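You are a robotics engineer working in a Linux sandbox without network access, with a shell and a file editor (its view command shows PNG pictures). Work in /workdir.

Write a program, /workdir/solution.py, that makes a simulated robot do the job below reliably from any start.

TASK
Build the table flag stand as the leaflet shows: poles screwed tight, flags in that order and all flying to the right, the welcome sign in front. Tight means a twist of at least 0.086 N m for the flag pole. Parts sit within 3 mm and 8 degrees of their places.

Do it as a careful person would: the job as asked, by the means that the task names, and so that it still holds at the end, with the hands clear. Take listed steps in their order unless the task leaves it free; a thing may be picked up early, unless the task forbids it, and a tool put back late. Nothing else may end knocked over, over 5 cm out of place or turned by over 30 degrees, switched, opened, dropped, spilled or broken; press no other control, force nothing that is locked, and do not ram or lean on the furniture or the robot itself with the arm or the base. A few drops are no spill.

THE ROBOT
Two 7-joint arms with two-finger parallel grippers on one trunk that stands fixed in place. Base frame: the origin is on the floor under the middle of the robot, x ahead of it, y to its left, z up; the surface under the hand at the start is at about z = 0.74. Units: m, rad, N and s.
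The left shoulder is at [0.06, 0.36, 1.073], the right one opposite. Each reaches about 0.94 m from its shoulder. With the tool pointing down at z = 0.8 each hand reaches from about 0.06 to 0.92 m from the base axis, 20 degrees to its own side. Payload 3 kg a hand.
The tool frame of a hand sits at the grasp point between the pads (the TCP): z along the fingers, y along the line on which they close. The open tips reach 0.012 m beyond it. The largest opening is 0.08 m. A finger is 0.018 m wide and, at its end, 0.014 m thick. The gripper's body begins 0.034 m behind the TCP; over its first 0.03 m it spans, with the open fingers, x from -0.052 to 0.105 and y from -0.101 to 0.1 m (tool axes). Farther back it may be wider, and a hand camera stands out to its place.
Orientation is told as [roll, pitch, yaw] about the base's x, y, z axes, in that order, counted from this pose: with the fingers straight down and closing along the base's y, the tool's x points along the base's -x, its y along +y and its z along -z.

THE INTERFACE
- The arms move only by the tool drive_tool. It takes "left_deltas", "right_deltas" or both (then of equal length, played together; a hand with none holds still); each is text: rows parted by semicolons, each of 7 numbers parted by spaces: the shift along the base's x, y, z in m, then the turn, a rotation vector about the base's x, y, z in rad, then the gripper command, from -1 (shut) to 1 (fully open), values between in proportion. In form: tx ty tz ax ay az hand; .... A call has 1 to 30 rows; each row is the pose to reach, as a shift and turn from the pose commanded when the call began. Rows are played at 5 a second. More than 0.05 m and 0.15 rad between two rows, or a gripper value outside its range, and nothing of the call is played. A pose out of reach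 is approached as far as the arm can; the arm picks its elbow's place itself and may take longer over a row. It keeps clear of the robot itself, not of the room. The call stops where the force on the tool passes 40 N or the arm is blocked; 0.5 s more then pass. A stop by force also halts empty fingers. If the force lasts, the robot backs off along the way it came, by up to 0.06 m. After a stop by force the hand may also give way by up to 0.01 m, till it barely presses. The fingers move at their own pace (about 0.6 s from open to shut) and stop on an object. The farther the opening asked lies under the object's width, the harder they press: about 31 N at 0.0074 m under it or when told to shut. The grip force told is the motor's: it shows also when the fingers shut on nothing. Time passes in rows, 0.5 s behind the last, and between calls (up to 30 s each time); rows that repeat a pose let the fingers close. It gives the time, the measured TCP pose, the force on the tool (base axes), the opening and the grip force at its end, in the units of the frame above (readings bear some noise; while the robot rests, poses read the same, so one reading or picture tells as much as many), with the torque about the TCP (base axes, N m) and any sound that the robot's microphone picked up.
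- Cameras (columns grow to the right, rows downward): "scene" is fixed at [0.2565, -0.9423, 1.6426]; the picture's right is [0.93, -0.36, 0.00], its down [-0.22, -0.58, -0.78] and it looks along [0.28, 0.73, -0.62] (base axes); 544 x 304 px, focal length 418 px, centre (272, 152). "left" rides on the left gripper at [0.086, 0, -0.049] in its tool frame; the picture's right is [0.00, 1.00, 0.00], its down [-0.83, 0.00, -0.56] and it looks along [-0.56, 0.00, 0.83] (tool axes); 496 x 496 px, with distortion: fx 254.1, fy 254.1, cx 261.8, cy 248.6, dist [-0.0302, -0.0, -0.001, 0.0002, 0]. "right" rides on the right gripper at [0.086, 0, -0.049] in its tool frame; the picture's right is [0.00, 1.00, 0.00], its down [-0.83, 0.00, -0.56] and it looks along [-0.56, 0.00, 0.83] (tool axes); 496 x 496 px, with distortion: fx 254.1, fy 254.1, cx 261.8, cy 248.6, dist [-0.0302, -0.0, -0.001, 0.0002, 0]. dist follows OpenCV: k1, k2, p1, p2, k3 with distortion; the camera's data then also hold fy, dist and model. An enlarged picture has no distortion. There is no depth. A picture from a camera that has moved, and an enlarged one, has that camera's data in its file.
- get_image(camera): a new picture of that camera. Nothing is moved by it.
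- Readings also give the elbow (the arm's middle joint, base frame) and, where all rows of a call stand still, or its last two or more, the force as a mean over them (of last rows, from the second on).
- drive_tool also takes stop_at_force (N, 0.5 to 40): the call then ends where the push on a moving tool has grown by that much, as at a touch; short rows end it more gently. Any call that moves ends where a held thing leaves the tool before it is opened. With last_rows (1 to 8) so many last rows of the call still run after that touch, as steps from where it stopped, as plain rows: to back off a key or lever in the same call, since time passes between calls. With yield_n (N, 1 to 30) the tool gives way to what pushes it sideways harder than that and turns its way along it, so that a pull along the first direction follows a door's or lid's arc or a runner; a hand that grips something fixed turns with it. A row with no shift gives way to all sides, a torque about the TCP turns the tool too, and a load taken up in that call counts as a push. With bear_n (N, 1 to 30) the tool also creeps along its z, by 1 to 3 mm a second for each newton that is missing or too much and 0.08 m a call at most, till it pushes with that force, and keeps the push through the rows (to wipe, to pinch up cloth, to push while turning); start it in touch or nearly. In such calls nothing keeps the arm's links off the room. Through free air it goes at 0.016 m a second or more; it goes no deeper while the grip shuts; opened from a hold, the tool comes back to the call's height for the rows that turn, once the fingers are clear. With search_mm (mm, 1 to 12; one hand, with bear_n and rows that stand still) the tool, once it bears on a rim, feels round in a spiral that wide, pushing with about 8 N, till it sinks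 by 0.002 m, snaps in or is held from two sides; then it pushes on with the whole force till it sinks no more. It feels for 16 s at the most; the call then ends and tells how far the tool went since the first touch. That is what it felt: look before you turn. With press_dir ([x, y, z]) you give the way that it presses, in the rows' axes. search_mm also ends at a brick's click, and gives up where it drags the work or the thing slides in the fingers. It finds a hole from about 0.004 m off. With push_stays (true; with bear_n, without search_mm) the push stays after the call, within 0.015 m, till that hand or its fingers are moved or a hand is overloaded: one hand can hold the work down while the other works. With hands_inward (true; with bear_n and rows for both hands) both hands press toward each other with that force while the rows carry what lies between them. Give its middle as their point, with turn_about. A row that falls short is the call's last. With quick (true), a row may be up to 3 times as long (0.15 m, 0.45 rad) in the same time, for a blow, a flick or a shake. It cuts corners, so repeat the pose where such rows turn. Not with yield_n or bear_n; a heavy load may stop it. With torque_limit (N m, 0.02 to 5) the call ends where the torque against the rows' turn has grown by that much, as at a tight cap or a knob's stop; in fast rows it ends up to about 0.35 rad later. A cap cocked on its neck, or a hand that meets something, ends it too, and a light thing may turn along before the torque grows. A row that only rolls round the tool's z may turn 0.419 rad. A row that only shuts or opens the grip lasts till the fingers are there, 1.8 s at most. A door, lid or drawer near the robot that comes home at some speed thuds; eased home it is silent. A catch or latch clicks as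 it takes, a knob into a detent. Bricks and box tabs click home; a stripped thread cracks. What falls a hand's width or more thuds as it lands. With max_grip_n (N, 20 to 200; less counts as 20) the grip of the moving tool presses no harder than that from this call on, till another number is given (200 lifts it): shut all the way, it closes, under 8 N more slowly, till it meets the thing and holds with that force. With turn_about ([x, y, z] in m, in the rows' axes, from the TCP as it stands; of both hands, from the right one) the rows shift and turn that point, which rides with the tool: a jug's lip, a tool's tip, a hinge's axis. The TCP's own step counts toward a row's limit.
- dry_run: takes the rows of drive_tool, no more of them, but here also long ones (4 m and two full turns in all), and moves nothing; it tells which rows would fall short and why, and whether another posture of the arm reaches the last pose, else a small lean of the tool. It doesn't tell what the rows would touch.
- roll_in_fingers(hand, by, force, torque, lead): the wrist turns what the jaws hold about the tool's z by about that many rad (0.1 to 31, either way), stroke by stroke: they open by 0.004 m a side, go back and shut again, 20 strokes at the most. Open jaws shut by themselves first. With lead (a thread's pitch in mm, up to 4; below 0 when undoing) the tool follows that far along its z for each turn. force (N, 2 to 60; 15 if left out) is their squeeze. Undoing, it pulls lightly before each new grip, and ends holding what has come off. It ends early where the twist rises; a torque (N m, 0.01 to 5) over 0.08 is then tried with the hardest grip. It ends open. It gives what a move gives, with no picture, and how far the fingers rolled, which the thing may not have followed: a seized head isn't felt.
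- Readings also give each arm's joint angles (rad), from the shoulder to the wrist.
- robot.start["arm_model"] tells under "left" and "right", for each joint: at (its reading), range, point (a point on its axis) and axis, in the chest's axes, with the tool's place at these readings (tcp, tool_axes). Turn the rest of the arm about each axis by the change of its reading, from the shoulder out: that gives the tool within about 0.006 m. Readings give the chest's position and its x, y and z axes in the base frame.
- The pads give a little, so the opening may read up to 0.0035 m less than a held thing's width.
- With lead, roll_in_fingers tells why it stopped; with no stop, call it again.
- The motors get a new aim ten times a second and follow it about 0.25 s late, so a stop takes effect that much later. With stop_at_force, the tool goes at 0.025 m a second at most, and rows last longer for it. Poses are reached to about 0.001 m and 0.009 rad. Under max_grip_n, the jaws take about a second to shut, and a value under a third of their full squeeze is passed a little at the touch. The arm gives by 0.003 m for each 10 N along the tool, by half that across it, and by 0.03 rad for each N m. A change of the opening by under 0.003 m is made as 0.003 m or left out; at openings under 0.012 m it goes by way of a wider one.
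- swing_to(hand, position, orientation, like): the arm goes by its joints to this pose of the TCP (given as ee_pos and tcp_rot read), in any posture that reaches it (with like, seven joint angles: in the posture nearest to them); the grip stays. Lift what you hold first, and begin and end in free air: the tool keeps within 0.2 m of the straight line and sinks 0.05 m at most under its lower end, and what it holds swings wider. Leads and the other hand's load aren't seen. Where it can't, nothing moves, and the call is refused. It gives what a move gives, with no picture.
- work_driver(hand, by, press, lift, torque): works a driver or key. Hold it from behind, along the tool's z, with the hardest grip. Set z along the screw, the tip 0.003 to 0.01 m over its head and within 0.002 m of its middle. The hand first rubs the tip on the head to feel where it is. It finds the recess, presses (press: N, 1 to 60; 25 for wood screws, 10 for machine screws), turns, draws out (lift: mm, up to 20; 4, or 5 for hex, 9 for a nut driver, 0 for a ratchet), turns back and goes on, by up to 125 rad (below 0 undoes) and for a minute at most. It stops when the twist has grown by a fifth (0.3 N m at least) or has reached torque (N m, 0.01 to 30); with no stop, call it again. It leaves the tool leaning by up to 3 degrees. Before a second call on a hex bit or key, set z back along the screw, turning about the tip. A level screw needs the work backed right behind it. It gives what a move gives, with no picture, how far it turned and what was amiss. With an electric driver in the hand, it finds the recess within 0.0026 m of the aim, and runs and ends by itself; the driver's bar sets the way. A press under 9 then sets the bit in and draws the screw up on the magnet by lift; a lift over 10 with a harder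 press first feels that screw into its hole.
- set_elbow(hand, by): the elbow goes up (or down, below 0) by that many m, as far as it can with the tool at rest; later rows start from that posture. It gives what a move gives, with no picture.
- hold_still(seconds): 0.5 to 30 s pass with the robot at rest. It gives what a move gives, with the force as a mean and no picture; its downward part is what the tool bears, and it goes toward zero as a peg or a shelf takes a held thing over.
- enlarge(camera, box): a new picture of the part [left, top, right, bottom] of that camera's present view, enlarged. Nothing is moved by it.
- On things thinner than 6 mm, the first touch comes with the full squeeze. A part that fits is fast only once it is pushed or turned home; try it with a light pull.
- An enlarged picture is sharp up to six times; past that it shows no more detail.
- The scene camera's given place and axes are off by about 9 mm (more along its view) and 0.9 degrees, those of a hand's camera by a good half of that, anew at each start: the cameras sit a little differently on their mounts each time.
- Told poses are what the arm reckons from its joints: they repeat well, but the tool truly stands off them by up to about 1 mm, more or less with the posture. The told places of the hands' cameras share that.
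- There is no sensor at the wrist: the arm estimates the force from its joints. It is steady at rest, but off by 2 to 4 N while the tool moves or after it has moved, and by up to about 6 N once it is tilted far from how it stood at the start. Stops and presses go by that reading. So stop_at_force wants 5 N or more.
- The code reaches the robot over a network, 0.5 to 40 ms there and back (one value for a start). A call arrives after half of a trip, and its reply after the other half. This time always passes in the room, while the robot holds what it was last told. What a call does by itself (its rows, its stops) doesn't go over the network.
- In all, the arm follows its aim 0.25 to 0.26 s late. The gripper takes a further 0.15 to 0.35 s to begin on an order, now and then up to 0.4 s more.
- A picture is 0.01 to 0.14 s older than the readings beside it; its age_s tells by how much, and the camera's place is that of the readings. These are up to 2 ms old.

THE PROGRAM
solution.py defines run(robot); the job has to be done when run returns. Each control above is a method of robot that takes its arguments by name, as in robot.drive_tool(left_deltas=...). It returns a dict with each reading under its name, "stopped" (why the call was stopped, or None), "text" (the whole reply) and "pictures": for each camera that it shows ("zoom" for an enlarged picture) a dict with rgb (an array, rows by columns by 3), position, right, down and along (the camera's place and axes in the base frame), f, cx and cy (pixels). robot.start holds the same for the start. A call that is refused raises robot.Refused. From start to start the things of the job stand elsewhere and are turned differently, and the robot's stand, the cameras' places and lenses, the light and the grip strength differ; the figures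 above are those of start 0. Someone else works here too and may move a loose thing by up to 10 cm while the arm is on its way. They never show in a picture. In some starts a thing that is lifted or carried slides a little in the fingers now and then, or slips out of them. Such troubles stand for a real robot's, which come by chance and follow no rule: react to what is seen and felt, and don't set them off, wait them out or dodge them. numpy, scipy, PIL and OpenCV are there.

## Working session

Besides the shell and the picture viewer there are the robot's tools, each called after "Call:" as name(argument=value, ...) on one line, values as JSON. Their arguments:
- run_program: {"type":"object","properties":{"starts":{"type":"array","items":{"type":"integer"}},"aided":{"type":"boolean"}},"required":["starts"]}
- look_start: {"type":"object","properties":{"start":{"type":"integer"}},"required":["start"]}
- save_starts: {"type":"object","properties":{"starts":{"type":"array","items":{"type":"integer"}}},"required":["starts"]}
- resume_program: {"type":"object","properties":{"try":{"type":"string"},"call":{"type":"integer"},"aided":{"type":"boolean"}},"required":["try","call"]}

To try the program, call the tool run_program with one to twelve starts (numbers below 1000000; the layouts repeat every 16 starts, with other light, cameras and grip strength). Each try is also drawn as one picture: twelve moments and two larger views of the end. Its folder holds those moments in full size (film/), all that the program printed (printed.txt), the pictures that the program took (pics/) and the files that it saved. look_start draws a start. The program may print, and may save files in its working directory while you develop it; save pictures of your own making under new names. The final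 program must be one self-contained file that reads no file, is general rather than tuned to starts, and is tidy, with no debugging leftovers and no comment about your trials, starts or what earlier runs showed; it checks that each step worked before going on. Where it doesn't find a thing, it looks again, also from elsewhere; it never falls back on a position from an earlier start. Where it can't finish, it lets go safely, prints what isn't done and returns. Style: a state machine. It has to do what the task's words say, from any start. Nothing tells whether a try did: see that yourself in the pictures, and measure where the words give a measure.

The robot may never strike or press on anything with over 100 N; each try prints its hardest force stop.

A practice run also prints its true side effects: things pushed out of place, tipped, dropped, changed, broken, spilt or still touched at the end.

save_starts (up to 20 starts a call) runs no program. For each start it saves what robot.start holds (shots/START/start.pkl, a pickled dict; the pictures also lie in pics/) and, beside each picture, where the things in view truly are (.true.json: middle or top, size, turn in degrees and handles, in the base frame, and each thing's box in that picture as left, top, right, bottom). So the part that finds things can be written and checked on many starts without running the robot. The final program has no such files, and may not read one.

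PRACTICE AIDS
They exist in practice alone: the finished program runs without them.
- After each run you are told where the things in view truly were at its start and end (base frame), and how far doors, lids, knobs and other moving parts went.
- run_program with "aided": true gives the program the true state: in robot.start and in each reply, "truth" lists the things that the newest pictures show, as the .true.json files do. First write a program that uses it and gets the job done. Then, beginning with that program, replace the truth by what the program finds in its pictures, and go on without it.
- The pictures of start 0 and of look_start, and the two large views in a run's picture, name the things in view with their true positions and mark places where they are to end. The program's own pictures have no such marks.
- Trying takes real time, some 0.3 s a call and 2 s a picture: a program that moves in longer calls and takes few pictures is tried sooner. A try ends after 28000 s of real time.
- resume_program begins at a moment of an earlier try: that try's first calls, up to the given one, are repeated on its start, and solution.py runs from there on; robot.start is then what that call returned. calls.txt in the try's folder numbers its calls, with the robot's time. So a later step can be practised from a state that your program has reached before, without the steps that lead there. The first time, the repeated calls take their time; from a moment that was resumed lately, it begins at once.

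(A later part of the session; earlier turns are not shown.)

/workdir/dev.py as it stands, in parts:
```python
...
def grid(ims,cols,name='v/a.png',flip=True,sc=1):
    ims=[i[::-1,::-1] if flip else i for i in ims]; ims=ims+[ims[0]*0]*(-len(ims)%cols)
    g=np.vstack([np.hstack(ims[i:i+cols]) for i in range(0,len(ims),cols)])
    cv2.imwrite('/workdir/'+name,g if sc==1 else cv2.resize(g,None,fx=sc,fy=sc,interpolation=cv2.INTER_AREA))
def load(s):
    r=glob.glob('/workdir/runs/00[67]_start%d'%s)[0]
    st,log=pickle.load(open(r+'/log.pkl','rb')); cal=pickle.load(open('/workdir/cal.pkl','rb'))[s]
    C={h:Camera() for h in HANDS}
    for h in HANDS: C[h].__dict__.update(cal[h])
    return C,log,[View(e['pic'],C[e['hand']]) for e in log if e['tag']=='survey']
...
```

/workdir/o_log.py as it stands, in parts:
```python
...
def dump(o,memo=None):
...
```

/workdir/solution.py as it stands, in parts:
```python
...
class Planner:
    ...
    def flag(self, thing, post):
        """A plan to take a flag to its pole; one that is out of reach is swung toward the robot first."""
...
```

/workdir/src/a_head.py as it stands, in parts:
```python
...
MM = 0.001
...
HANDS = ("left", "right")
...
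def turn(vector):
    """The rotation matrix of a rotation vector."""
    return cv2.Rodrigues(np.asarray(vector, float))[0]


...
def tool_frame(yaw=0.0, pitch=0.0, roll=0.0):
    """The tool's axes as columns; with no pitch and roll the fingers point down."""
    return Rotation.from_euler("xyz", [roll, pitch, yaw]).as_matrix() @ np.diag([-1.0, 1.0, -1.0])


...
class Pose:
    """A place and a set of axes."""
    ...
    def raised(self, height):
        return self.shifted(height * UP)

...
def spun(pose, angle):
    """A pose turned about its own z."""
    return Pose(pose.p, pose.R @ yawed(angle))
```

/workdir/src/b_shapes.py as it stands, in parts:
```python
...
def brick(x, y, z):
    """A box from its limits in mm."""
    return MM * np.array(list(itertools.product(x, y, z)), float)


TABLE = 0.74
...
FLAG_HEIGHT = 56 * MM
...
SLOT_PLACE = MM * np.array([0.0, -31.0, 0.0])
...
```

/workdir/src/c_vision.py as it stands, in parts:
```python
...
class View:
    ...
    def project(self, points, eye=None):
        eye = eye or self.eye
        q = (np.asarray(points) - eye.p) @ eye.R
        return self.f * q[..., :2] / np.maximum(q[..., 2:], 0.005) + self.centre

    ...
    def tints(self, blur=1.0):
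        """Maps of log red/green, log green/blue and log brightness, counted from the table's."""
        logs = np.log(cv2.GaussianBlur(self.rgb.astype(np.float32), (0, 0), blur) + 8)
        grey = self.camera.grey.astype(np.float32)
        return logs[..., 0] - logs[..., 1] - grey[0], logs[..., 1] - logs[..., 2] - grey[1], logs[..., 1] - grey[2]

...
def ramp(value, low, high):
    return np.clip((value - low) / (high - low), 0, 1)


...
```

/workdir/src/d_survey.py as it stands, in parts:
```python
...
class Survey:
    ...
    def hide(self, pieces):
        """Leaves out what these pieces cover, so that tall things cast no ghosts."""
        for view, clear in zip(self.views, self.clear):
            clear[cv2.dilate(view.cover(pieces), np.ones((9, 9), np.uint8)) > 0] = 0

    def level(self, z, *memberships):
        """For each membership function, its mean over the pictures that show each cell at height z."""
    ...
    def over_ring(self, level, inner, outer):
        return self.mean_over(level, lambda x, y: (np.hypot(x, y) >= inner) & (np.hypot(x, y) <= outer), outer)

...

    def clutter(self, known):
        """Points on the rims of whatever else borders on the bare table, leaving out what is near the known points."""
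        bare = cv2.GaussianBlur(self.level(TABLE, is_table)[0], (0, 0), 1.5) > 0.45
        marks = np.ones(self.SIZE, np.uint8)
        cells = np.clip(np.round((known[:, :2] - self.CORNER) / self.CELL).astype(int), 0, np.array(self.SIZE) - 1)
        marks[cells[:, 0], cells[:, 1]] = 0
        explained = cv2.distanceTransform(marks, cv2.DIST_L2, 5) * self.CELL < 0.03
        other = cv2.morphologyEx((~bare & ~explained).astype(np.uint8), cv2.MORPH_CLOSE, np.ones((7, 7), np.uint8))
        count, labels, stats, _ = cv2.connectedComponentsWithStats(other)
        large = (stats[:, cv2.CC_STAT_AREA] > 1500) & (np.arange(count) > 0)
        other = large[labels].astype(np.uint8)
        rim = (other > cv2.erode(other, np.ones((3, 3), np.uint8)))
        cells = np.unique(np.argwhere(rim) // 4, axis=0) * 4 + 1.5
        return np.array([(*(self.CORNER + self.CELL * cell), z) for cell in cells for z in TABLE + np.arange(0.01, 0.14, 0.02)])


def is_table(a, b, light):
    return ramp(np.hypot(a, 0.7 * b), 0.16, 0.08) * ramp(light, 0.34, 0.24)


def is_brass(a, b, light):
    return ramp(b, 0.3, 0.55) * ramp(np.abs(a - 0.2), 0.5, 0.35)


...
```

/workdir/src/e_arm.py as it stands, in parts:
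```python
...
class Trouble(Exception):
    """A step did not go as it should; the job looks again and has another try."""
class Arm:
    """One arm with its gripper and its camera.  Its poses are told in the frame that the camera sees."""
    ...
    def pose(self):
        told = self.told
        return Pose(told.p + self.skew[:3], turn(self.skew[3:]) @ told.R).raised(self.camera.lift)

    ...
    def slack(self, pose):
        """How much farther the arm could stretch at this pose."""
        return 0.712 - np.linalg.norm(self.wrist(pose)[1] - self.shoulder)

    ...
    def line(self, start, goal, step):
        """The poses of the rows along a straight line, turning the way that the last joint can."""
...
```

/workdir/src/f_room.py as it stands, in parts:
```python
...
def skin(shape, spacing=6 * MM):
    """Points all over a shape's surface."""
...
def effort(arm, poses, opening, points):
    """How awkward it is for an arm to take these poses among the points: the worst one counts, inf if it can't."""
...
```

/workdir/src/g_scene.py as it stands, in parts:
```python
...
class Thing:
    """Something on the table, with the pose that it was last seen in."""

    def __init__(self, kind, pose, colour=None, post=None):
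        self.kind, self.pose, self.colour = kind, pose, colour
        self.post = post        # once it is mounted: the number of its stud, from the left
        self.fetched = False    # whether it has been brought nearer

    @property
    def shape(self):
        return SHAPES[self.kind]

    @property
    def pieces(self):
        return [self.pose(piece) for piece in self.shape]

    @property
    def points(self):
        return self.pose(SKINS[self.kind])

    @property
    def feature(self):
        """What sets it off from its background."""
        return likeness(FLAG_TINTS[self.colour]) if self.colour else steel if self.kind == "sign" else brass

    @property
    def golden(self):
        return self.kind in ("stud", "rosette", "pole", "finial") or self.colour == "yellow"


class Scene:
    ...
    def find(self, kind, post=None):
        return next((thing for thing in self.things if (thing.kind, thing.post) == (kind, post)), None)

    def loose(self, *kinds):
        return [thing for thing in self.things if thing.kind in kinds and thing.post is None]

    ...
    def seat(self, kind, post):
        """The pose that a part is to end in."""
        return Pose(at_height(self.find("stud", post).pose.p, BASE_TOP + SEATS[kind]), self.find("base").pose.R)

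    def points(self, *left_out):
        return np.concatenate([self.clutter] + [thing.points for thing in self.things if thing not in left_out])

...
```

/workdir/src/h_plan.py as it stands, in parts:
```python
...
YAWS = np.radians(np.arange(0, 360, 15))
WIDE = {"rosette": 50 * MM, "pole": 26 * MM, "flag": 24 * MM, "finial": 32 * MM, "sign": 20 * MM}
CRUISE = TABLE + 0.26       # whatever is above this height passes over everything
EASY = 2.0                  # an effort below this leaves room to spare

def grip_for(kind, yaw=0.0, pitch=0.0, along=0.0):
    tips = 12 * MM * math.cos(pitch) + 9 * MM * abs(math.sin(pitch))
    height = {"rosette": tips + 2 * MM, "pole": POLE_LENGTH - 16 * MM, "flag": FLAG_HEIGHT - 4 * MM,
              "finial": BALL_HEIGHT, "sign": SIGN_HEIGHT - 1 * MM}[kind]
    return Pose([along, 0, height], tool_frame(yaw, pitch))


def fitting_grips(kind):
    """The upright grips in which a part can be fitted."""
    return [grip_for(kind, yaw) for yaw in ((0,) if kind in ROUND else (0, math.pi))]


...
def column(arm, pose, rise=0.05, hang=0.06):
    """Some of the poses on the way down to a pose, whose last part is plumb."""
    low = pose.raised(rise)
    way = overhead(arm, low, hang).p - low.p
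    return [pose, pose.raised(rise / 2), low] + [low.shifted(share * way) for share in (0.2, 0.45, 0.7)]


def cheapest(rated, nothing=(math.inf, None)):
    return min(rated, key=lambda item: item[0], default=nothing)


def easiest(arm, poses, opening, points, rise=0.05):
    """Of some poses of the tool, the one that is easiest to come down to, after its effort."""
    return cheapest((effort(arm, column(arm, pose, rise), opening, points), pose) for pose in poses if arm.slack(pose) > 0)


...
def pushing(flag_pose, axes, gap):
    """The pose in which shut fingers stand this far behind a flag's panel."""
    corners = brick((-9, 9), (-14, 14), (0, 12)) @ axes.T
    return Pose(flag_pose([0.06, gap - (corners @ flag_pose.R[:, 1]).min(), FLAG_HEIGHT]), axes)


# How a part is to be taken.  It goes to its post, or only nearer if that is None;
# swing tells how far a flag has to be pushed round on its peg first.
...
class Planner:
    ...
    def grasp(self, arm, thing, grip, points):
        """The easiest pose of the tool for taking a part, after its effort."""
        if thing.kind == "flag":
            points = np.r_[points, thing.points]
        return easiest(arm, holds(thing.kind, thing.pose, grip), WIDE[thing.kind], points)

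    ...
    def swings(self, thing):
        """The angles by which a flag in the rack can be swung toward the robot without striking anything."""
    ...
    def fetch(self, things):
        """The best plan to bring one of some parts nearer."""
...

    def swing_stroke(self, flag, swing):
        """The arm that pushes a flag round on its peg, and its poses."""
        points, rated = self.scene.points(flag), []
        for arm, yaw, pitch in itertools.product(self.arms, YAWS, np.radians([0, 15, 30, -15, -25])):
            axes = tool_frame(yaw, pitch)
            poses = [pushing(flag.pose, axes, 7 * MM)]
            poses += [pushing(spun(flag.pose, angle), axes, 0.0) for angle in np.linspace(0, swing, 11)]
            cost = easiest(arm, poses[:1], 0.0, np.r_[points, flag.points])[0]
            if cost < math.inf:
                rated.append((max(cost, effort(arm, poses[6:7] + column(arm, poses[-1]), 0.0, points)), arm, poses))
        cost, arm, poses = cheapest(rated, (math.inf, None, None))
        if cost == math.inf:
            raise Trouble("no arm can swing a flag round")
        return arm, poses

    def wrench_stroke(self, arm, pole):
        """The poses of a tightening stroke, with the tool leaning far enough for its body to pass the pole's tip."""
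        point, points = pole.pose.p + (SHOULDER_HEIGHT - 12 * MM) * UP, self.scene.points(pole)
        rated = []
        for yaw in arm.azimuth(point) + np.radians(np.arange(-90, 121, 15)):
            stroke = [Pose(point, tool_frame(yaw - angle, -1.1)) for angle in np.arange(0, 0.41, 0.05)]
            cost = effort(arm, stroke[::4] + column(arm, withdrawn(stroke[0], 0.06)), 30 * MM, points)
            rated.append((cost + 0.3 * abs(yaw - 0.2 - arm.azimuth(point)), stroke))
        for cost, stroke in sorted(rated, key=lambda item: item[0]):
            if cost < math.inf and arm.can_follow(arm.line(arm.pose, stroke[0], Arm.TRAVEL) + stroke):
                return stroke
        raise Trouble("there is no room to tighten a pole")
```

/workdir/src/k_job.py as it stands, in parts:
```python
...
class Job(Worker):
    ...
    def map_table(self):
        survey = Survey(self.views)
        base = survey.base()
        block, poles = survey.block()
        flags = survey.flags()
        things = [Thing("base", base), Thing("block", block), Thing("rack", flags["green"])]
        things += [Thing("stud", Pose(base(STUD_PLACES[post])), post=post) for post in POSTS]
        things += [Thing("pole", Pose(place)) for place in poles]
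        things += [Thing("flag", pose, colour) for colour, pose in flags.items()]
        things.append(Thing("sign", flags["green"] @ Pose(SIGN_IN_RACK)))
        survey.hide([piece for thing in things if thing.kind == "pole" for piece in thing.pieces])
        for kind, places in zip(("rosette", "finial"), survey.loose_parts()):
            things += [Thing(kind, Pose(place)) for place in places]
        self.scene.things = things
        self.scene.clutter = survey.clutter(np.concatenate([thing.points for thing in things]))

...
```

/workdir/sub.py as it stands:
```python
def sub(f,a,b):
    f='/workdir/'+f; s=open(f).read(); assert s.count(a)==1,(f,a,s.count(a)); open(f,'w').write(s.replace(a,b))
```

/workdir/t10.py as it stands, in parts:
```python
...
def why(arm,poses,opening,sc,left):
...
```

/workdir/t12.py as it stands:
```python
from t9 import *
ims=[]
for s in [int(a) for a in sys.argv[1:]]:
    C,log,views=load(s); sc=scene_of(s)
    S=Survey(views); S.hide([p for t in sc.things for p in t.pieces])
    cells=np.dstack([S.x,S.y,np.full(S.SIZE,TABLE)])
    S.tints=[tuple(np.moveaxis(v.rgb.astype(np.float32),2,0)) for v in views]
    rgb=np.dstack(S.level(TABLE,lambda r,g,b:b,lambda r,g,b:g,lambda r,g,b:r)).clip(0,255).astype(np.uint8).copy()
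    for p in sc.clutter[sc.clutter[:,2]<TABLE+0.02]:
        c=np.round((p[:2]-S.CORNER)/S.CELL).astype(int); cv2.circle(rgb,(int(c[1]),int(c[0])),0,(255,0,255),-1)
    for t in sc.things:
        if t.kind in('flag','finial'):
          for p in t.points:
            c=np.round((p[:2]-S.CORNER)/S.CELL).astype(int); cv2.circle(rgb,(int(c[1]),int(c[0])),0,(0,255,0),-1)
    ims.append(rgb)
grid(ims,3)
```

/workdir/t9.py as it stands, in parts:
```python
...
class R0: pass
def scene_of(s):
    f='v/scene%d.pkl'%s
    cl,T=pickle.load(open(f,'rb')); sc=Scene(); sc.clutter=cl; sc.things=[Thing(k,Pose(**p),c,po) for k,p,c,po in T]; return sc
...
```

View /workdir/v/a.png

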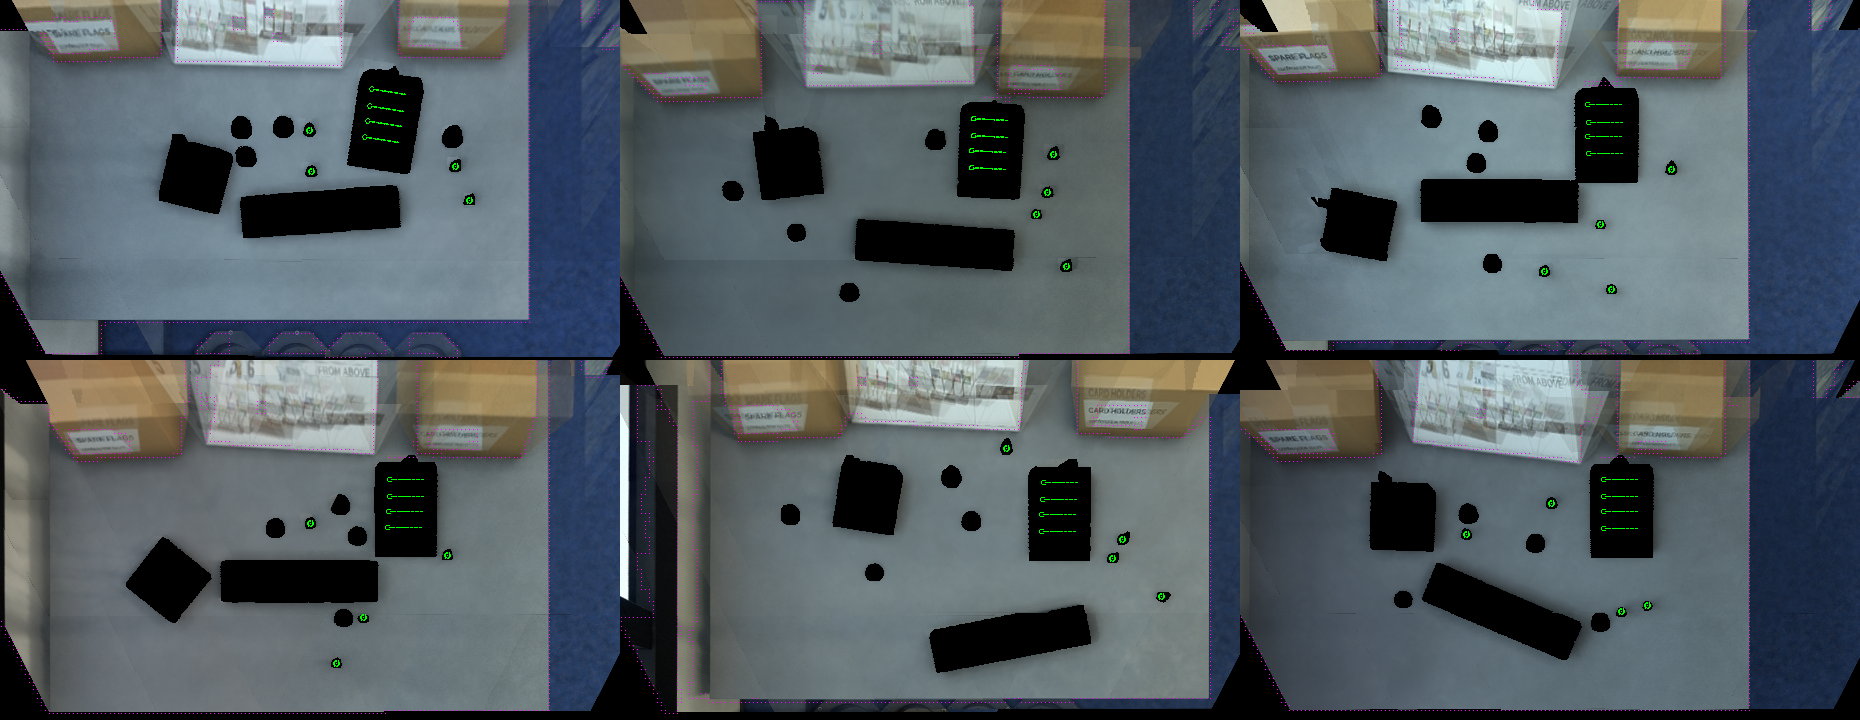

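```bash
cd /workdir; cat > t13.py <<'E'
from t10 import *
# vertical cross-sections by photo-consistency
ims=[]
for s,ys in ((4,(-0.2,0.2,0.6)),(6,(-0.2,0.25,0.6)),(10,(-0.42,-0.05,0.4)),(8,(-0.3,0.1,0.55))):
    C,log,views=load(s)
    for y0 in ys:
        xs=np.arange(0.8,1.15,0.002); zs=np.arange(1.05,0.73,-0.002); yy=y0+np.arange(-0.08,0.08,0.002)
        P=np.stack(np.meshgrid(zs,xs,yy,indexing='ij'),-1)[...,[1,2,0]]
        vals=[];oks=[]
        for v in views:
            uv=v.project(P).astype(np.float32); g=v.tints(0.7)[2]; g=g-cv2.GaussianBlur(g,(0,0),4)
            vals.append(cv2.remap(g,uv[...,0].reshape(len(zs),-1),uv[...,1].reshape(len(zs),-1),cv2.INTER_LINEAR).reshape(P.shape[:3]))
        vals=np.array(vals); sc_=(vals.sum(0)**2-(vals**2).sum(0)).mean(-1)
        im=np.clip(sc_/np.percentile(sc_,99.7)*255,0,255).astype(np.uint8); im=cv2.cvtColor(cv2.resize(im,None,fx=2,fy=2),cv2.COLOR_GRAY2BGR)
        for z in (0.74,0.84,0.87,0.94): cv2.line(im,(0,int((1.05-z)*1000)),(20,int((1.05-z)*1000)),(0,0,255),1)
        for x in (0.9,1.0,1.1): cv2.line(im,(int((x-0.8)*1000),0),(int((x-0.8)*1000),20),(0,0,255),1)
        im[:,-1]=255; im[-1]=255; ims.append(im)
grid(ims,3,flip=False)
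r=R0(); r.start={}; L,R=arms=[Arm(r,h) for h in HANDS]
sc=scene_of(10); t=max(sc.loose('finial'),key=lambda t:t.pose.p[0]); print(t.pose.p)
for pitch,yaw in((25,195),(35,195),(45,195),(45,180),(60,195),(-25,15),(-35,15),(-45,15)):
    print(pitch,yaw,why(R,column(R,spun(t.pose,math.radians(yaw))@grip_for('finial',0,math.radians(pitch)))[:4],0.032,sc,[t]))
E
python t13.py
```

```text
[ 0.9  -0.12  0.74]
25 195 sl-11 tw2.3 Bclutter 0 | sl-5 tw2.3 Bclutter 0 | sl-1 tw2.3 Bclutter 9 | sl8 tw2.3 Fclutter 34
35 195 sl5 tw2.3 Bclutter 0 | sl11 tw2.3 Bclutter 0 | sl16 tw2.3 Bclutter 18 | sl25 tw2.3 Fclutter 31
45 195 sl11 tw2.3 LflagNone -8 | sl19 tw2.3 Bclutter 12 | sl26 tw2.3 Fclutter 29 | sl37 tw2.3 Fclutter 31
45 180 sl10 tw2.1 BflagNone 0 | sl17 tw2.1 BflagNone 9 | sl24 tw2.1 BflagNone 30 | sl34 tw2.1 Fclutter 38
60 195 sl4 tw2.3 LflagNone -34 | sl14 tw2.3 LflagNone -32 | sl23 tw2.3 LflagNone -17 | sl38 tw2.3 LflagNone 29
-25 15 sl-11 tw-0.8 FbaseNone 13 | sl-5 tw-0.8 Bclutter 13 | sl-1 tw-0.8 Bclutter 13 | sl8 tw-0.8 Fclutter 34
-35 15 sl5 tw-0.8 BbaseNone -6 | sl11 tw-0.8 BrackNone 18 | sl16 tw-0.8 Bclutter 24 | sl25 tw-0.8 Fclutter 31
-45 15 sl11 tw-0.8 BbaseNone -25 | sl19 tw-0.8 BbaseNone -0 | sl26 tw-0.8 BrackNone 23 | sl37 tw-0.8 Fclutter 31
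```

View /workdir/v/a.png

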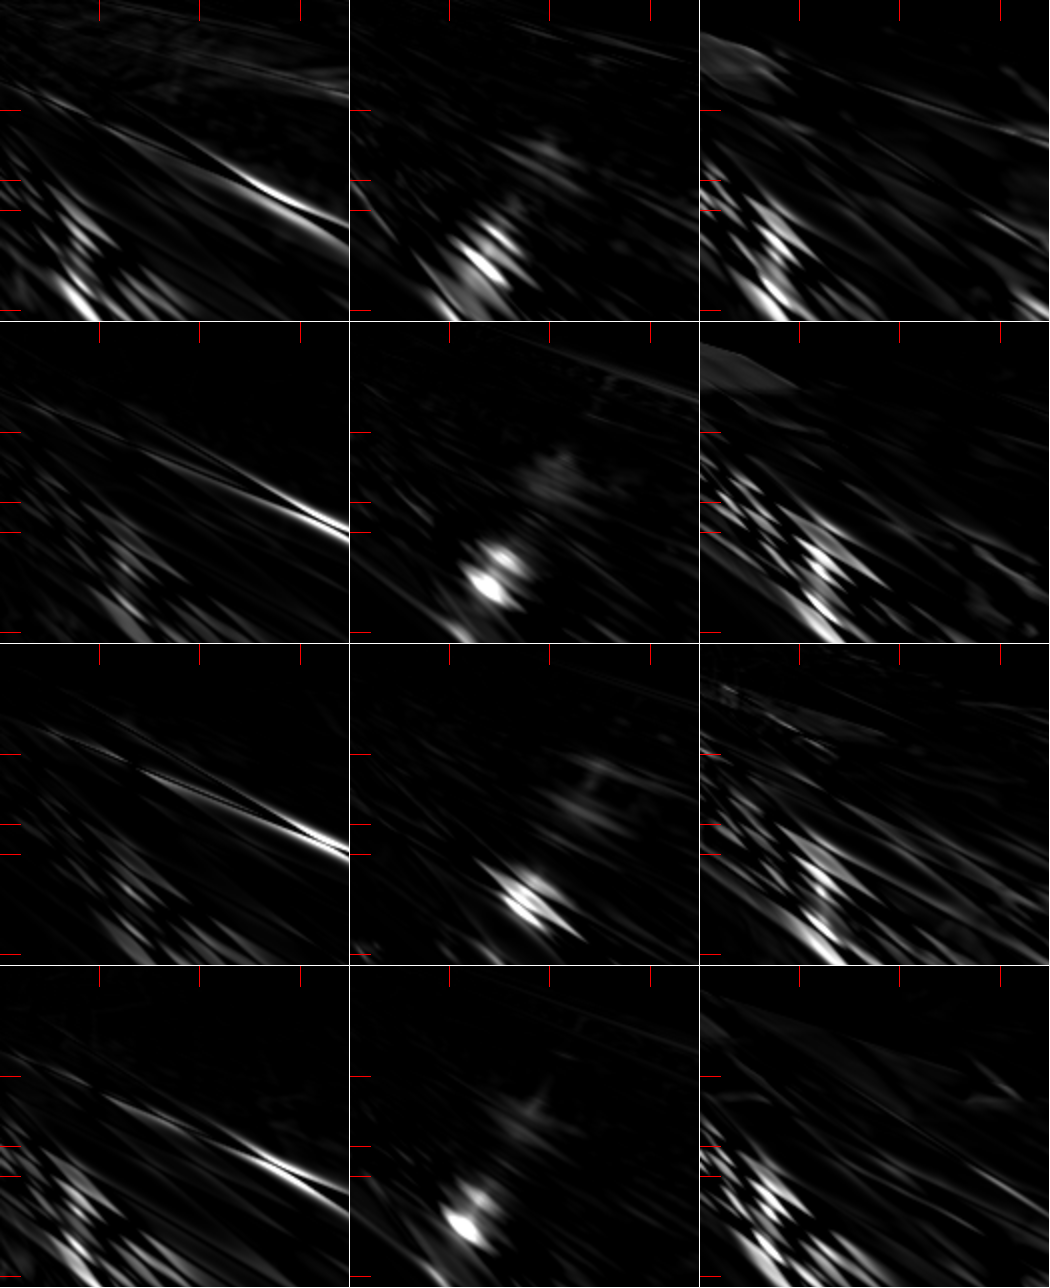

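```bash
cd /workdir; cat > ed.py <<'E'
from sub import sub
s=open('src/d_survey.py').read()
a=s.index('    def clutter(self, known):'); b=s.index('def is_table(')
s=s[:a]+'''    def clutter(self, known):
        """Points on the walls of whatever else borders on the bare table, leaving out the known pieces."""
        self.hide(known)
        other, paper = self.level(TABLE, lambda *tints: 1 - is_table(*tints), is_paper)
        other = (cv2.GaussianBlur(other, (0, 0), 1.5) > 0.55).astype(np.uint8)
        other = cv2.morphologyEx(other, cv2.MORPH_OPEN, np.ones((5, 5), np.uint8))
        other = cv2.morphologyEx(other, cv2.MORPH_CLOSE, np.ones((7, 7), np.uint8))
        count, labels, stats, _ = cv2.connectedComponentsWithStats(other)
        large = (stats[:, cv2.CC_STAT_AREA] > 1500) & (np.arange(count) > 0)
        other = large[labels].astype(np.uint8)
        rim = other > cv2.erode(other, np.ones((3, 3), np.uint8))
        leaflet = self.over_ring(paper * other, 0, 0.025) > 0.4 * self.over_ring(np.float32(other), 0, 0.025)
        return np.array([(*(self.CORNER + self.CELL * (cell + 1.5) + (0.45 * height * leaflet[tuple(cell)], 0)), TABLE + height)
                         for cell in np.unique(np.argwhere(rim) // 4, axis=0) * 4 for height in np.arange(0.005, 0.13, 0.02)])


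'''+s[b:]
s=s.replace('''def is_brass(''','''def is_paper(a, b, light):
    return ramp(np.hypot(a, 0.7 * b), 0.16, 0.08) * ramp(light, 0.24, 0.34)


def is_brass(''')
open('src/d_survey.py','w').write(s)
sub('src/k_job.py','survey.clutter(np.concatenate([thing.points for thing in things]))','survey.clutter([piece for thing in things for piece in thing.pieces])')
sub('src/h_plan.py','''    """The pose in which shut fingers stand this far behind a flag's panel."""
    corners = brick((-9, 9), (-14, 14), (0, 12)) @ axes.T
    return Pose(flag_pose([0.06, gap - (corners @ flag_pose.R[:, 1]).min(), FLAG_HEIGHT]), axes)
''','''    """The pose in which the tips of shut fingers stand this far behind the top of a flag's panel."""
    tips = SHUT_TIPS @ axes.T @ flag_pose.R
    height = -9 * MM - tips[:, 2].min()
    return Pose(flag_pose([0.06, gap - tips[tips[:, 2] + height < 2 * MM, 1].min(), FLAG_HEIGHT + height]), axes)
''')
sub('src/h_plan.py','''EASY = 2.0 ''','''SHUT_TIPS = skin([brick((-9, 9), (-14, 14), (-12, 12))], 2 * MM)
EASY = 2.0 ''')
sub('src/h_plan.py','np.radians([0, 15, 30, -15, -25])):\n            axes','np.radians([0, 15, 25, 35, -15, -22, -28, -35])):\n            axes')
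sub('src/h_plan.py','axes, 7 * MM)]','axes, 5 * MM)]')
E
python ed.py; cat > mk.py <<'E'
from t9 import *
for s in [int(a) for a in sys.argv[1:]]:
    C,log,views=load(s); r=R0(); r.start={}; j=Job(r); j.views=views; j.map_table(); sc=j.scene
    pickle.dump((sc.clutter,[(t.kind,t.pose.__dict__,t.colour,t.post) for t in sc.things]),open('v/scene%d.pkl'%s,'wb'))
E
(python mk.py 0 1 2 3 4 5 6 & python mk.py 8 9 10 12 13 14 15; wait); python t12.py 0 4 6 8 10 12; (python t9.py 0 4 6 1 2 3 5 > v/o1.txt & python t9.py 8 10 9 12 13 14 15 > v/o2.txt; wait); cat v/o1.txt v/o2.txt
```

```text
0 ros3R1.3 ros2L1.5 [ros L1.5 t25 x0 >0.41,-0.00] ros1R1.3 [ros L1.5 t25 x0 >0.41,-0.00] ros0L1.3 [fin R0.2 t0 x0 >0.41,-0.00] [fin L0.6 t0 x0 >0.47,-0.06] [fin L0.6 t15 x0 >0.41,0.09] pol3L0.3 pol2L0.3 pol1L0.3 pol0L0.0 gre3R0.7 [red R1.6 t0 x50 >0.47,-0.00] red2R0.9 swingR-50 [yel R1.6 t0 x70 >0.47,-0.00] yel1R1.0 swingR-35 [blu R2.0 t15 x70 >0.47,-0.00] blu0L0.7 fin3R0.2 fin2L0.4 fin1L0.6 fin0L0.3 24s
4 ros3L1.4 ros2R1.3 ros1L1.2 ros0L1.3 [fin R0.3 t0 x0 >0.38,-0.00] [fin R0.2 t0 x0 >0.38,0.09] pol3L0.4 pol2L0.3 pol1L0.2 pol0L0.0 gre3R0.6 red2R1.0 yel1R1.5 swingR-62 [blu R1.3 t15 x30 >0.35,-0.09] blu0L0.6 fin3R0.2 fin2R0.3 fin1L0.5 fin0L0.3 19s
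6 ros3L1.2 ros2L1.3 ros1L1.6 ros0L1.3 pol3L0.3 pol2L0.3 pol1L0.2 pol0L0.0 gre3R1.3 red2R2.0 swingR-50 [yel R1.4 t0 x50 >0.44,-0.00] yel1L0.9 FAIL no arm can swing a flag round 8s
1 ros3L1.7 ros2L1.7 ros1L1.4 ros0L1.3 [fin L0.6 t15 x0 >0.41,-0.00] pol3L0.3 pol2L0.3 pol1L0.3 pol0L0.2 gre3R0.6 red2R1.3 [yel R0.7 t0 x0 >0.41,0.09] yel1L0.9 swingR-62 [blu R1.2 t0 x50 >0.41,0.09] blu0L0.6 fin3R0.5 fin2R0.6 fin1L0.2 fin0L0.3 15s
2 ros3R1.9 ros2L1.4 ros1L1.6 ros0R2.0 [fin L0.2 t0 x0 >0.41,-0.00] [fin R0.5 t0 x0 >0.41,0.09] pol3L0.3 pol2L0.3 pol1L0.2 pol0L0.0 gre3R0.6 [red R1.4 t0 x50 >0.35,-0.06] red2R0.9 [yel R1.1 t0 x30 >0.35,-0.06] yel1R0.9 blu0R2.7 fin3R0.2 fin2L0.4 fin1L0.4 fin0L0.2 23s
3 ros3R1.5 ros2R1.6 ros1L1.5 ros0L2.1 [fin R0.6 t0 x0 >0.41,-0.00] pol3L0.3 pol2L0.3 pol1L0.3 pol0L0.0 gre3R2.2 red2R0.9 yel1R0.9 blu0R3.2 fin3R0.2 fin2R0.2 fin1R0.4 fin0L0.2 19s
5 ros3L2.7 ros2L2.7 ros1L3.3 [ros R2.3 t15 x0 >0.38,-0.00] ros0L1.3 [fin R0.3 t0 x0 >0.38,-0.00] [fin L0.3 t0 x0 >0.41,-0.09] pol3L0.4 pol2L0.3 pol1L0.2 pol0L0.0 gre3R0.7 red2L0.9 yel1L1.0 [blu L1.2 t15 x0 >0.38,0.09] blu0L0.6 fin3R0.3 fin2R0.4 fin1L0.7 [fin R0.6 t15 x0 >0.38,-0.00] fin0L0.3 29s
8 ros3L1.8 ros2L1.8 ros1L1.8 ros0L1.5 [fin L0.3 t0 x0 >0.44,0.03] pol3L0.4 pol2L0.2 pol1L0.2 pol0L0.0 gre3R1.8 red2R0.9 yel1R0.9 swingR-74 [blu R0.9 t0 x30 >0.38,-0.09] blu0L0.6 fin3R0.6 fin2L0.6 fin1L0.3 fin0L0.3 13s
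10 ros3R1.2 ros2L2.0 ros1L2.7 [ros L2.0 t25 x0 >0.53,-0.00] ros0L1.3 [fin R2.1 t35 x0 >0.59,-0.00] pol3L0.4 pol2L0.3 pol1L0.3 pol0L0.2 [gre R0.5 t0 x0 >0.53,0.06] gre3L0.8 [red R0.6 t0 x0 >0.53,0.06] red2L1.1 [yel R0.5 t0 x0 >0.53,0.06] yel1L1.1 blu0R1.2 fin3R0.3 fin2R0.4 fin1R0.4 fin0L0.2 21s
9 ros3L1.4 ros2L2.6 [ros R1.7 t15 x0 >0.41,-0.00] ros1L1.1 [ros L2.1 t25 x0 >0.41,-0.00] ros0L1.4 [fin R2.2 t15 x0 >0.41,-0.00] pol3L0.3 pol2L0.3 pol1L0.3 pol0L0.0 gre3R0.6 [red R1.3 t0 x50 >0.50,-0.00] red2L0.9 [yel R1.5 t15 x30 >0.50,-0.00] yel1L0.9 [blu R1.0 t0 x0 >0.50,-0.00] blu0L0.6 fin3R0.5 fin2R0.6 fin1L0.2 fin0L0.2 16s
12 ros3L1.5 ros2L1.1 ros1L2.1 ros0L3.2 [fin L0.3 t0 x0 >0.35,-0.03] pol3L0.3 pol2L0.3 pol1L0.3 pol0L0.1 gre3L1.1 [red R0.6 t0 x0 >0.56,-0.00] red2L1.4 swingR-62 yel1R1.3 swingR-62 [blu R1.2 t0 x50 >0.56,-0.00] blu0L1.4 fin3L0.3 fin2R0.2 fin1R0.3 fin0L0.4 21s
13 ros3L1.8 ros2L1.3 ros1L2.4 [ros L1.3 t15 x0 >0.41,-0.00] ros0L1.2 [fin L1.0 t15 x0 >0.41,-0.00] [fin L1.1 t15 x0 >0.50,-0.00] pol3L0.3 pol2L0.3 pol1L0.2 pol0L0.0 gre3R0.6 red2L1.2 yel1L1.7 swingR-35 [blu R1.5 t15 x30 >0.41,0.09] blu0L0.6 fin3R0.7 fin2L0.3 fin1L0.4 fin0L0.5 16s
14 ros3L1.4 ros2L1.2 ros1L1.4 [ros L1.0 t15 x0 >0.41,-0.00] ros0R1.3 [fin L0.9 t0 x0 >0.41,-0.06] pol3L0.3 pol2L0.3 pol1L0.2 pol0L0.0 gre3R0.6 red2R1.0 yel1R1.0 blu0R1.0 fin3R0.6 fin2R0.5 fin1R0.6 fin0L1.8 20s
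15 ros3R1.5 ros2R1.8 ros1L1.6 ros0R2.0 [fin R0.5 t0 x0 >0.41,-0.00] [fin L0.5 t0 x0 >0.41,0.09] pol3L0.5 pol2L0.3 pol1L0.2 pol0L0.0 gre3R1.9 red2R0.9 yel1R0.9 blu0R1.1 fin3R0.6 fin2R0.2 fin1L0.3 fin0L0.2 28s
```

```bash
cd /workdir; cat > t11.py <<'E'
from t10 import *
r=R0(); r.start={}; L,R=arms=[Arm(r,h) for h in HANDS]
for s in (6,):
    sc=scene_of(s); P=Planner(sc,arms)
    for k in('rosette','pole'):
        for i,t in enumerate(sc.loose(k)): t.post=i; t.pose=sc.seat(k,i)
    for c,post in (('green',3),('red',2),('yellow',1)):
        t=[t for t in sc.things if t.colour==c][0]; t.post=post; t.pose=sc.seat('flag',post)
    t=sc.loose('flag')[0]
    p=P.fetch([t]); print(s,t.pose.p,math.degrees(t.pose.yaw),'plan',p.cost,p.swing, 'swings',P.swings(t))
    for yaw in (-15,0,15,30,45):
      for pitch in (-15,-22,-28,-35):
        ax=tool_frame(math.radians(yaw),math.radians(pitch)); q=pushing(t.pose,ax,5*MM); e=pushing(spun(t.pose,p.swing),ax,0)
        if R.slack(q)>-0.02: print('  ',yaw,pitch,why(R,[q,q.raised(0.025)],0.0,sc,[]),'||',why(R,[e],0.0,sc,[t]))
E
python t11.py
```

```text
6 [ 0.86 -0.02  0.76] -90.0 plan 2.869584084200672 -0.6108652381980155 swings [np.float64(-0.34906585039886595), np.float64(-0.6108652381980155), np.float64(-0.8726646259971647), np.float64(-1.0821041362364845), np.float64(-1.2915436464758039)]
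   -15 -22 sl-6 tw-1.4 Lflag3 -2 | sl-4 tw-1.4 Lflag3 16 || sl29 tw-1.4 Lflag3 -20
   -15 -28 sl5 tw-1.4 Lflag3 -17 | sl9 tw-1.4 Lflag3 -3 || sl40 tw-1.4 Lflag3 -44
   -15 -35 sl16 tw-1.4 Lflag3 -24 | sl20 tw-1.4 Lflag3 -24 || sl51 tw-1.4 Lflag3 -47
   0 -15 sl-14 tw-1.1 FflagNone 9 | sl-12 tw-1.1 FflagNone 22 || sl18 tw-1.1 Lflag3 11
   0 -22 sl4 tw-1.1 Lflag3 6 | sl7 tw-1.1 Lflag3 22 || sl36 tw-1.1 Lflag3 -15
   0 -28 sl16 tw-1.1 Lflag3 -8 | sl20 tw-1.1 Lflag3 2 || sl48 tw-1.1 Lflag3 -32
   0 -35 sl28 tw-1.1 Lflag3 -15 | sl32 tw-1.1 Lflag3 -15 || sl59 tw-1.1 Lflag3 -32
   15 -15 sl-15 tw-0.9 FflagNone 10 | sl-12 tw-0.9 Bclutter 19 || sl20 tw-0.9 Lflag3 19
   15 -22 sl4 tw-0.9 FflagNone 9 | sl7 tw-0.9 FflagNone 23 || sl39 tw-0.9 Lflag3 -3
   15 -28 sl17 tw-0.9 Lflag3 7 | sl21 tw-0.9 Lflag3 18 || sl52 tw-0.9 Lflag3 -18
   15 -35 sl29 tw-0.9 Lflag3 -1 | sl33 tw-0.9 Lflag3 1 || sl63 tw-0.9 Lflag3 -20
   30 -15 sl-18 tw-0.6 Bclutter 0 | sl-15 tw-0.6 Bclutter 11 || sl20 tw-0.6 Bclutter 26
   30 -22 sl1 tw-0.6 Bclutter 0 | sl4 tw-0.6 Bclutter 12 || sl38 tw-0.6 Lflag3 13
   30 -28 sl14 tw-0.6 Bclutter 0 | sl18 tw-0.6 Bclutter 13 || sl51 tw-0.6 Lflag3 1
   30 -35 sl25 tw-0.6 Bclutter 2 | sl30 tw-0.6 Bclutter 13 || sl62 tw-0.6 Lflag3 -5
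   45 -22 sl-6 tw-0.3 Bclutter 0 | sl-3 tw-0.3 Bclutter 0 || sl33 tw-0.3 Bclutter 12
   45 -28 sl6 tw-0.3 Bclutter 0 | sl10 tw-0.3 Bclutter 0 || sl45 tw-0.3 Bclutter 14
   45 -35 sl17 tw-0.3 Bclutter 0 | sl21 tw-0.3 Bclutter 0 || sl56 tw-0.3 Bclutter 18
```

View /workdir/v/a.png

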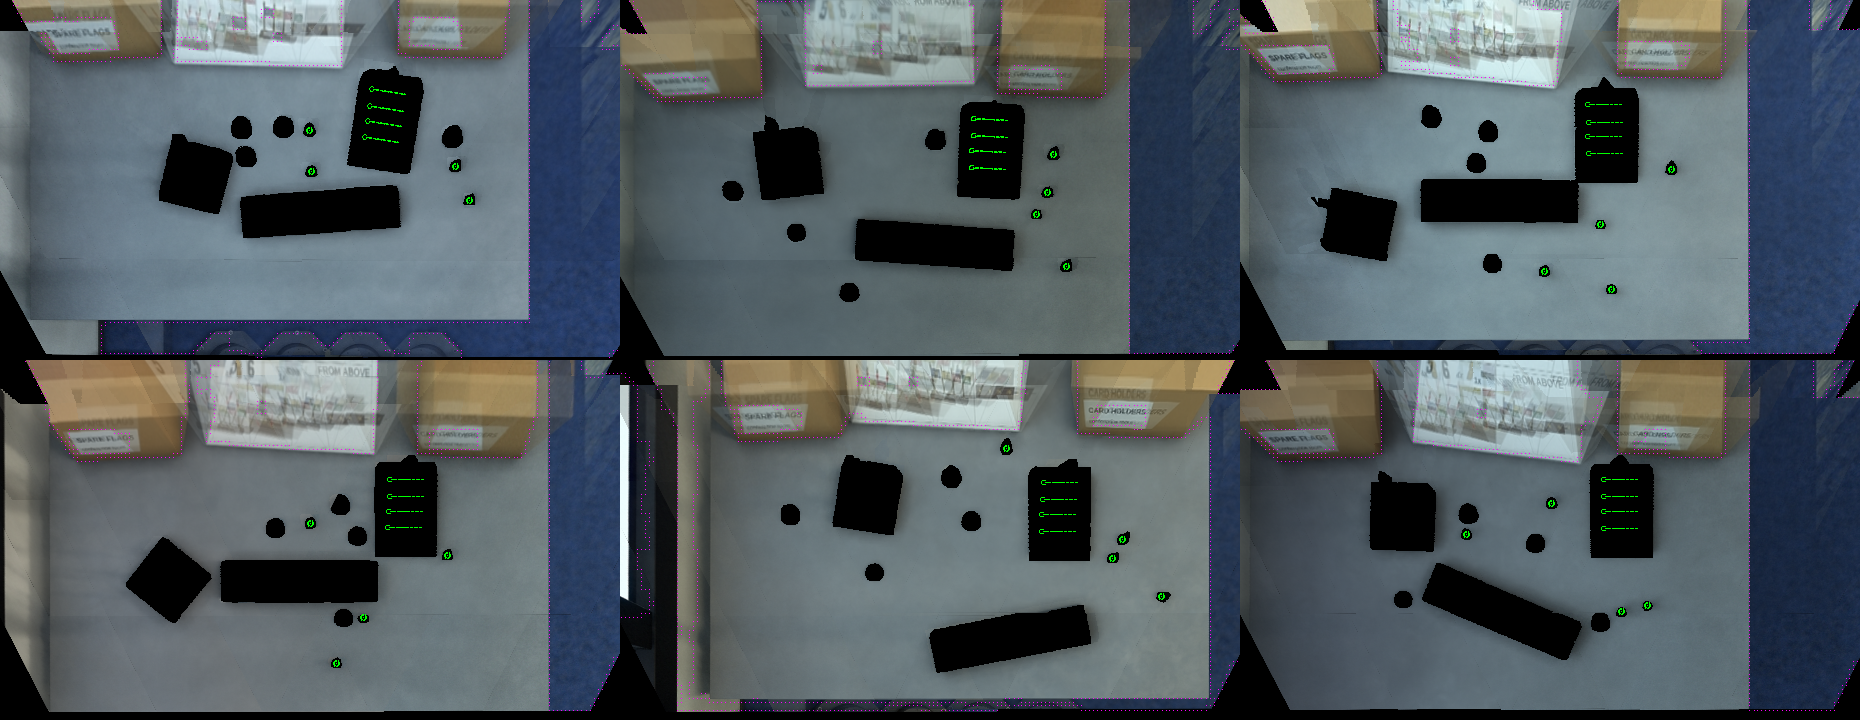

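```bash
cd /workdir; cat > ed.py <<'E'
from sub import sub
s=open('src/h_plan.py').read()
a=s.index('    def swing_stroke('); b=s.index('    def wrench_stroke(')
s=s[:a]+'''    def swing_stroke(self, flag, swing):
        """The arm that pushes a flag round on its peg, and its poses; the tool may straighten as it comes nearer."""
        points, rated = self.scene.points(flag), []
        for arm, yaw, pitch in itertools.product(self.arms, YAWS, np.radians([0, 15, 25, 35, -15, -22, -28, -35])):
            start = pushing(flag.pose, tool_frame(yaw, pitch), 5 * MM)
            cost = easiest(arm, [start], 0.0, np.r_[points, flag.points])[0]
            for straightening in (0.0, 0.5) if cost < math.inf else ():
                poses = [pushing(spun(flag.pose, share * swing), tool_frame(yaw, pitch * (1 - share * straightening)), 0.0)
                         for share in np.linspace(0, 1, 13)]
                rated.append((cost + effort(arm, poses[4:12:4] + column(arm, poses[-1]), 0.0, points), arm, [start] + poses))
        cost, arm, poses = cheapest(rated, (math.inf, None, None))
        if cost == math.inf:
            raise Trouble("no arm can swing a flag round")
        return arm, poses

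    def panel_grip(self, flag):
        """The arm that can turn a mounted flag to the right by its panel, and its grip."""
        points, seat = self.scene.points(flag), self.scene.seat("flag", flag.post)
        grips = [Pose([0.05, 0, FLAG_HEIGHT + 2 * MM], tool_frame(yaw)) for yaw in (0, math.pi)]
        return cheapest((effort(arm, column(arm, flag.pose @ grip) + [seat @ grip], WIDE["flag"], points), arm, grip)
                        for arm in self.arms for grip in grips)[1:]

    def sign_effort(self, arm, grip, sign):
        """How awkward it is to put the sign into its slot in this grip."""
        points, slot = self.scene.points(sign), self.scene.slot
        leaning = slot @ LEANING_SIGN @ grip
        poses = righting(slot, grip)
        return max(effort(arm, [leaning] + column(arm, backed(leaning, 0.06)), 3 * MM, points),
                   effort(arm, poses[::6] + column(arm, backed(poses[-1], 0.06)), WIDE["sign"], points))

'''+s[b:]
s=s.replace('''# How a part is to be taken.''','''def backed(pose, distance):
    """A tool's pose, drawn back along its fingers."""
    return pose @ Pose([0, 0, -distance])


# The flags leave no room for an upright hand over the slot.  So the sign goes into the slot's mouth
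# leaning to the front, and the finger that it then rests on raises it until it drops in.
SIGN_LEAN = math.radians(42)
LEANING_SIGN = Pose([0, 0.6 * MM, -1.0 * MM], turn([SIGN_LEAN, 0, 0]))


def righting(slot, grip):
    """The poses in which the front one of the open fingers raises the leaning sign."""
    tip = np.array([0, -math.copysign(WIDE["sign"] / 2, grip.R[1, 1]), 12 * MM])
    poses = []
    for share in np.linspace(0, 1, 19):
        sign = slot @ Pose(LEANING_SIGN.p, turn([(1 - share) * SIGN_LEAN, 0, 0]))
        axes = slot.R @ turn([SIGN_LEAN + share * math.radians(10), 0, 0]) @ grip.R
        poses.append(Pose(sign([grip.p[0], -1.5 * MM, (23 - 2 * share) * MM]) - axes @ tip, axes))
    return poses


# How a part is to be taken.''')
s=s.replace('"sign": 20 * MM}','"sign": 18 * MM}')
open('src/h_plan.py','w').write(s)
sub('src/g_scene.py','''    def points(self, *left_out):''','''    @property
    def slot(self):
        return self.find("base").pose @ Pose(SLOT_PLACE)

    def points(self, *left_out):''')
E
python ed.py; python t9.py 6; cat > t14.py <<'E'
from t10 import *
r=R0(); r.start={}; L,R=arms=[Arm(r,h) for h in HANDS]
for s in (0,1,2,3,4,5,6,8,9,10,12,13,14,15):
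    sc=scene_of(s); P=Planner(sc,arms)
    for k in('rosette','pole','flag','finial'):
        for i,t in enumerate(sc.loose(k)): t.post=i; t.pose=sc.seat(k,i)
    sg=sc.find('sign'); o=[]
    for a in arms:
        for g in fitting_grips('sign'):
            o.append('%s %.1f/%.1f'%(a.name[0],P.grasp(a,sg,g,sc.points(sg))[0],P.sign_effort(a,g,sg)))
    print(s,'%.0f'%math.degrees(sc.slot.yaw),sc.slot.p,*o,sep='   ')
    if len(sys.argv)>1 and str(s) in sys.argv[1:]:
      for a in arms:
        for g in fitting_grips('sign'):
            q=righting(sc.slot,g); print('    ',a.name,why(a,[sc.slot@LEANING_SIGN@g,q[0],q[9],q[-1],backed(q[-1],0.06)],0.018,sc,[sg]))
E
python t14.py 4 10 12
```

```text
6 ros3L1.2 ros2L1.3 ros1L1.6 ros0L1.3 pol3L0.3 pol2L0.3 pol1L0.2 pol0L0.0 gre3R1.3 red2R2.0 swingR-50 [yel R1.4 t0 x50 >0.44,-0.00] yel1L0.9 swingR-35 [blu R2.2 t25 x70 >0.44,-0.00] blu0L0.6 fin3R0.2 fin2L0.2 fin1L0.8 fin0L1.2 14s
0   -86   [0.56 0.05 0.77]   l inf/2.9   l inf/inf   r inf/inf   r inf/inf
1   -90   [0.58 0.15 0.77]   l inf/2.9   l inf/inf   r inf/inf   r 0.5/2.9
2   -89   [0.53 0.05 0.77]   l 2.3/2.9   l inf/inf   r inf/inf   r 0.2/2.9
3   -90   [0.53 0.05 0.77]   l inf/2.9   l inf/inf   r inf/inf   r inf/2.9
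4   -94   [0.48 0.06 0.77]   l 0.7/2.9   l inf/inf   r inf/inf   r inf/2.9
     left sl369 tw-0.2 BbaseNone 13 | sl367 tw-0.2 Bflag1 6 | sl366 tw-0.2 Bflag1 6 | sl362 tw-0.2 BbaseNone 6 | sl412 tw-0.2 BbaseNone 43
     left sl369 tw2.9 BbaseNone 13 | sl367 tw2.9 Bflag1 6 | sl366 tw2.9 Bflag1 6 | sl362 tw2.9 BbaseNone 6 | sl412 tw3.0 BbaseNone 43
     right sl268 tw3.0 BbaseNone 13 | sl266 tw3.0 Bflag1 6 | sl266 tw3.0 Bflag1 6 | sl264 tw3.1 BbaseNone 6 | sl296 tw3.0 BbaseNone 43
     right sl268 tw-0.1 BbaseNone 13 | sl266 tw-0.1 Bflag1 6 | sl266 tw-0.1 Bflag1 6 | sl264 tw-0.1 BbaseNone 6 | sl296 tw-0.1 BbaseNone 43
5   -100   [0.5  0.21 0.77]   l 1.8/inf   l inf/inf   r inf/inf   r inf/2.9
6   -90   [0.58 0.2  0.77]   l inf/2.9   l inf/inf   r inf/inf   r inf/2.9
8   -90   [0.53 0.1  0.77]   l inf/2.9   l inf/inf   r inf/inf   r inf/2.9
9   -85   [0.61 0.1  0.77]   l inf/2.9   l inf/inf   r inf/inf   r 0.5/2.9
10   101   [ 0.45 -0.12  0.77]   l inf/inf   l inf/2.9   r inf/2.9   r 0.1/inf
     left sl73 tw-2.9 BbaseNone 13 | sl77 tw-2.9 Bflag1 6 | sl70 tw-2.9 Bflag1 6 | sl62 tw-2.9 BbaseNone 6 | sl35 tw-2.9 BbaseNone 43
     left sl73 tw0.3 BbaseNone 13 | sl77 tw0.3 Bflag1 6 | sl70 tw0.3 Bflag1 6 | sl62 tw0.3 BbaseNone 6 | sl35 tw0.2 BbaseNone 43
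     right sl161 tw0.4 BbaseNone 13 | sl167 tw0.4 Bflag1 6 | sl155 tw0.4 Bflag1 6 | sl144 tw0.4 BbaseNone 6 | sl101 tw0.5 BbaseNone 43
     right sl161 tw-2.7 BbaseNone 13 | sl167 tw-2.7 Bflag1 6 | sl155 tw-2.7 Bflag1 6 | sl144 tw-2.7 BbaseNone 6 | sl101 tw-2.7 BbaseNone 43
12   67   [0.52 0.18 0.77]   l 0.3/3.1   l inf/2.9   r inf/inf   r 0.1/inf
     left sl121 tw2.3 BbaseNone 13 | sl127 tw2.3 Bflag1 6 | sl114 tw2.3 Bflag1 6 | sl103 tw2.3 BbaseNone 6 | sl59 tw2.3 BbaseNone 43
     left sl121 tw-0.8 BbaseNone 13 | sl127 tw-0.8 Bflag1 6 | sl114 tw-0.8 Bflag1 6 | sl103 tw-0.8 BbaseNone 6 | sl59 tw-0.8 BbaseNone 43
     right sl14 tw-0.5 BbaseNone 13 | sl18 tw-0.5 Bflag1 6 | sl12 tw-0.5 Bflag1 6 | sl7 tw-0.5 BbaseNone 6 | sl-13 tw-0.4 BbaseNone 43
     right sl14 tw2.7 BbaseNone 13 | sl18 tw2.7 Bflag1 6 | sl12 tw2.7 Bflag1 6 | sl7 tw2.7 BbaseNone 6 | sl-13 tw2.7 BbaseNone 43
13   -93   [0.59 0.26 0.77]   l inf/2.9   l inf/inf   r inf/inf   r 1.7/2.9
14   -22   [0.51 0.06 0.77]   l 0.5/3.0   l inf/3.1   r inf/3.1   r 0.1/3.0
15   -90   [ 0.53 -0.05  0.77]   l inf/2.9   l inf/inf   r inf/inf   r inf/2.9
```

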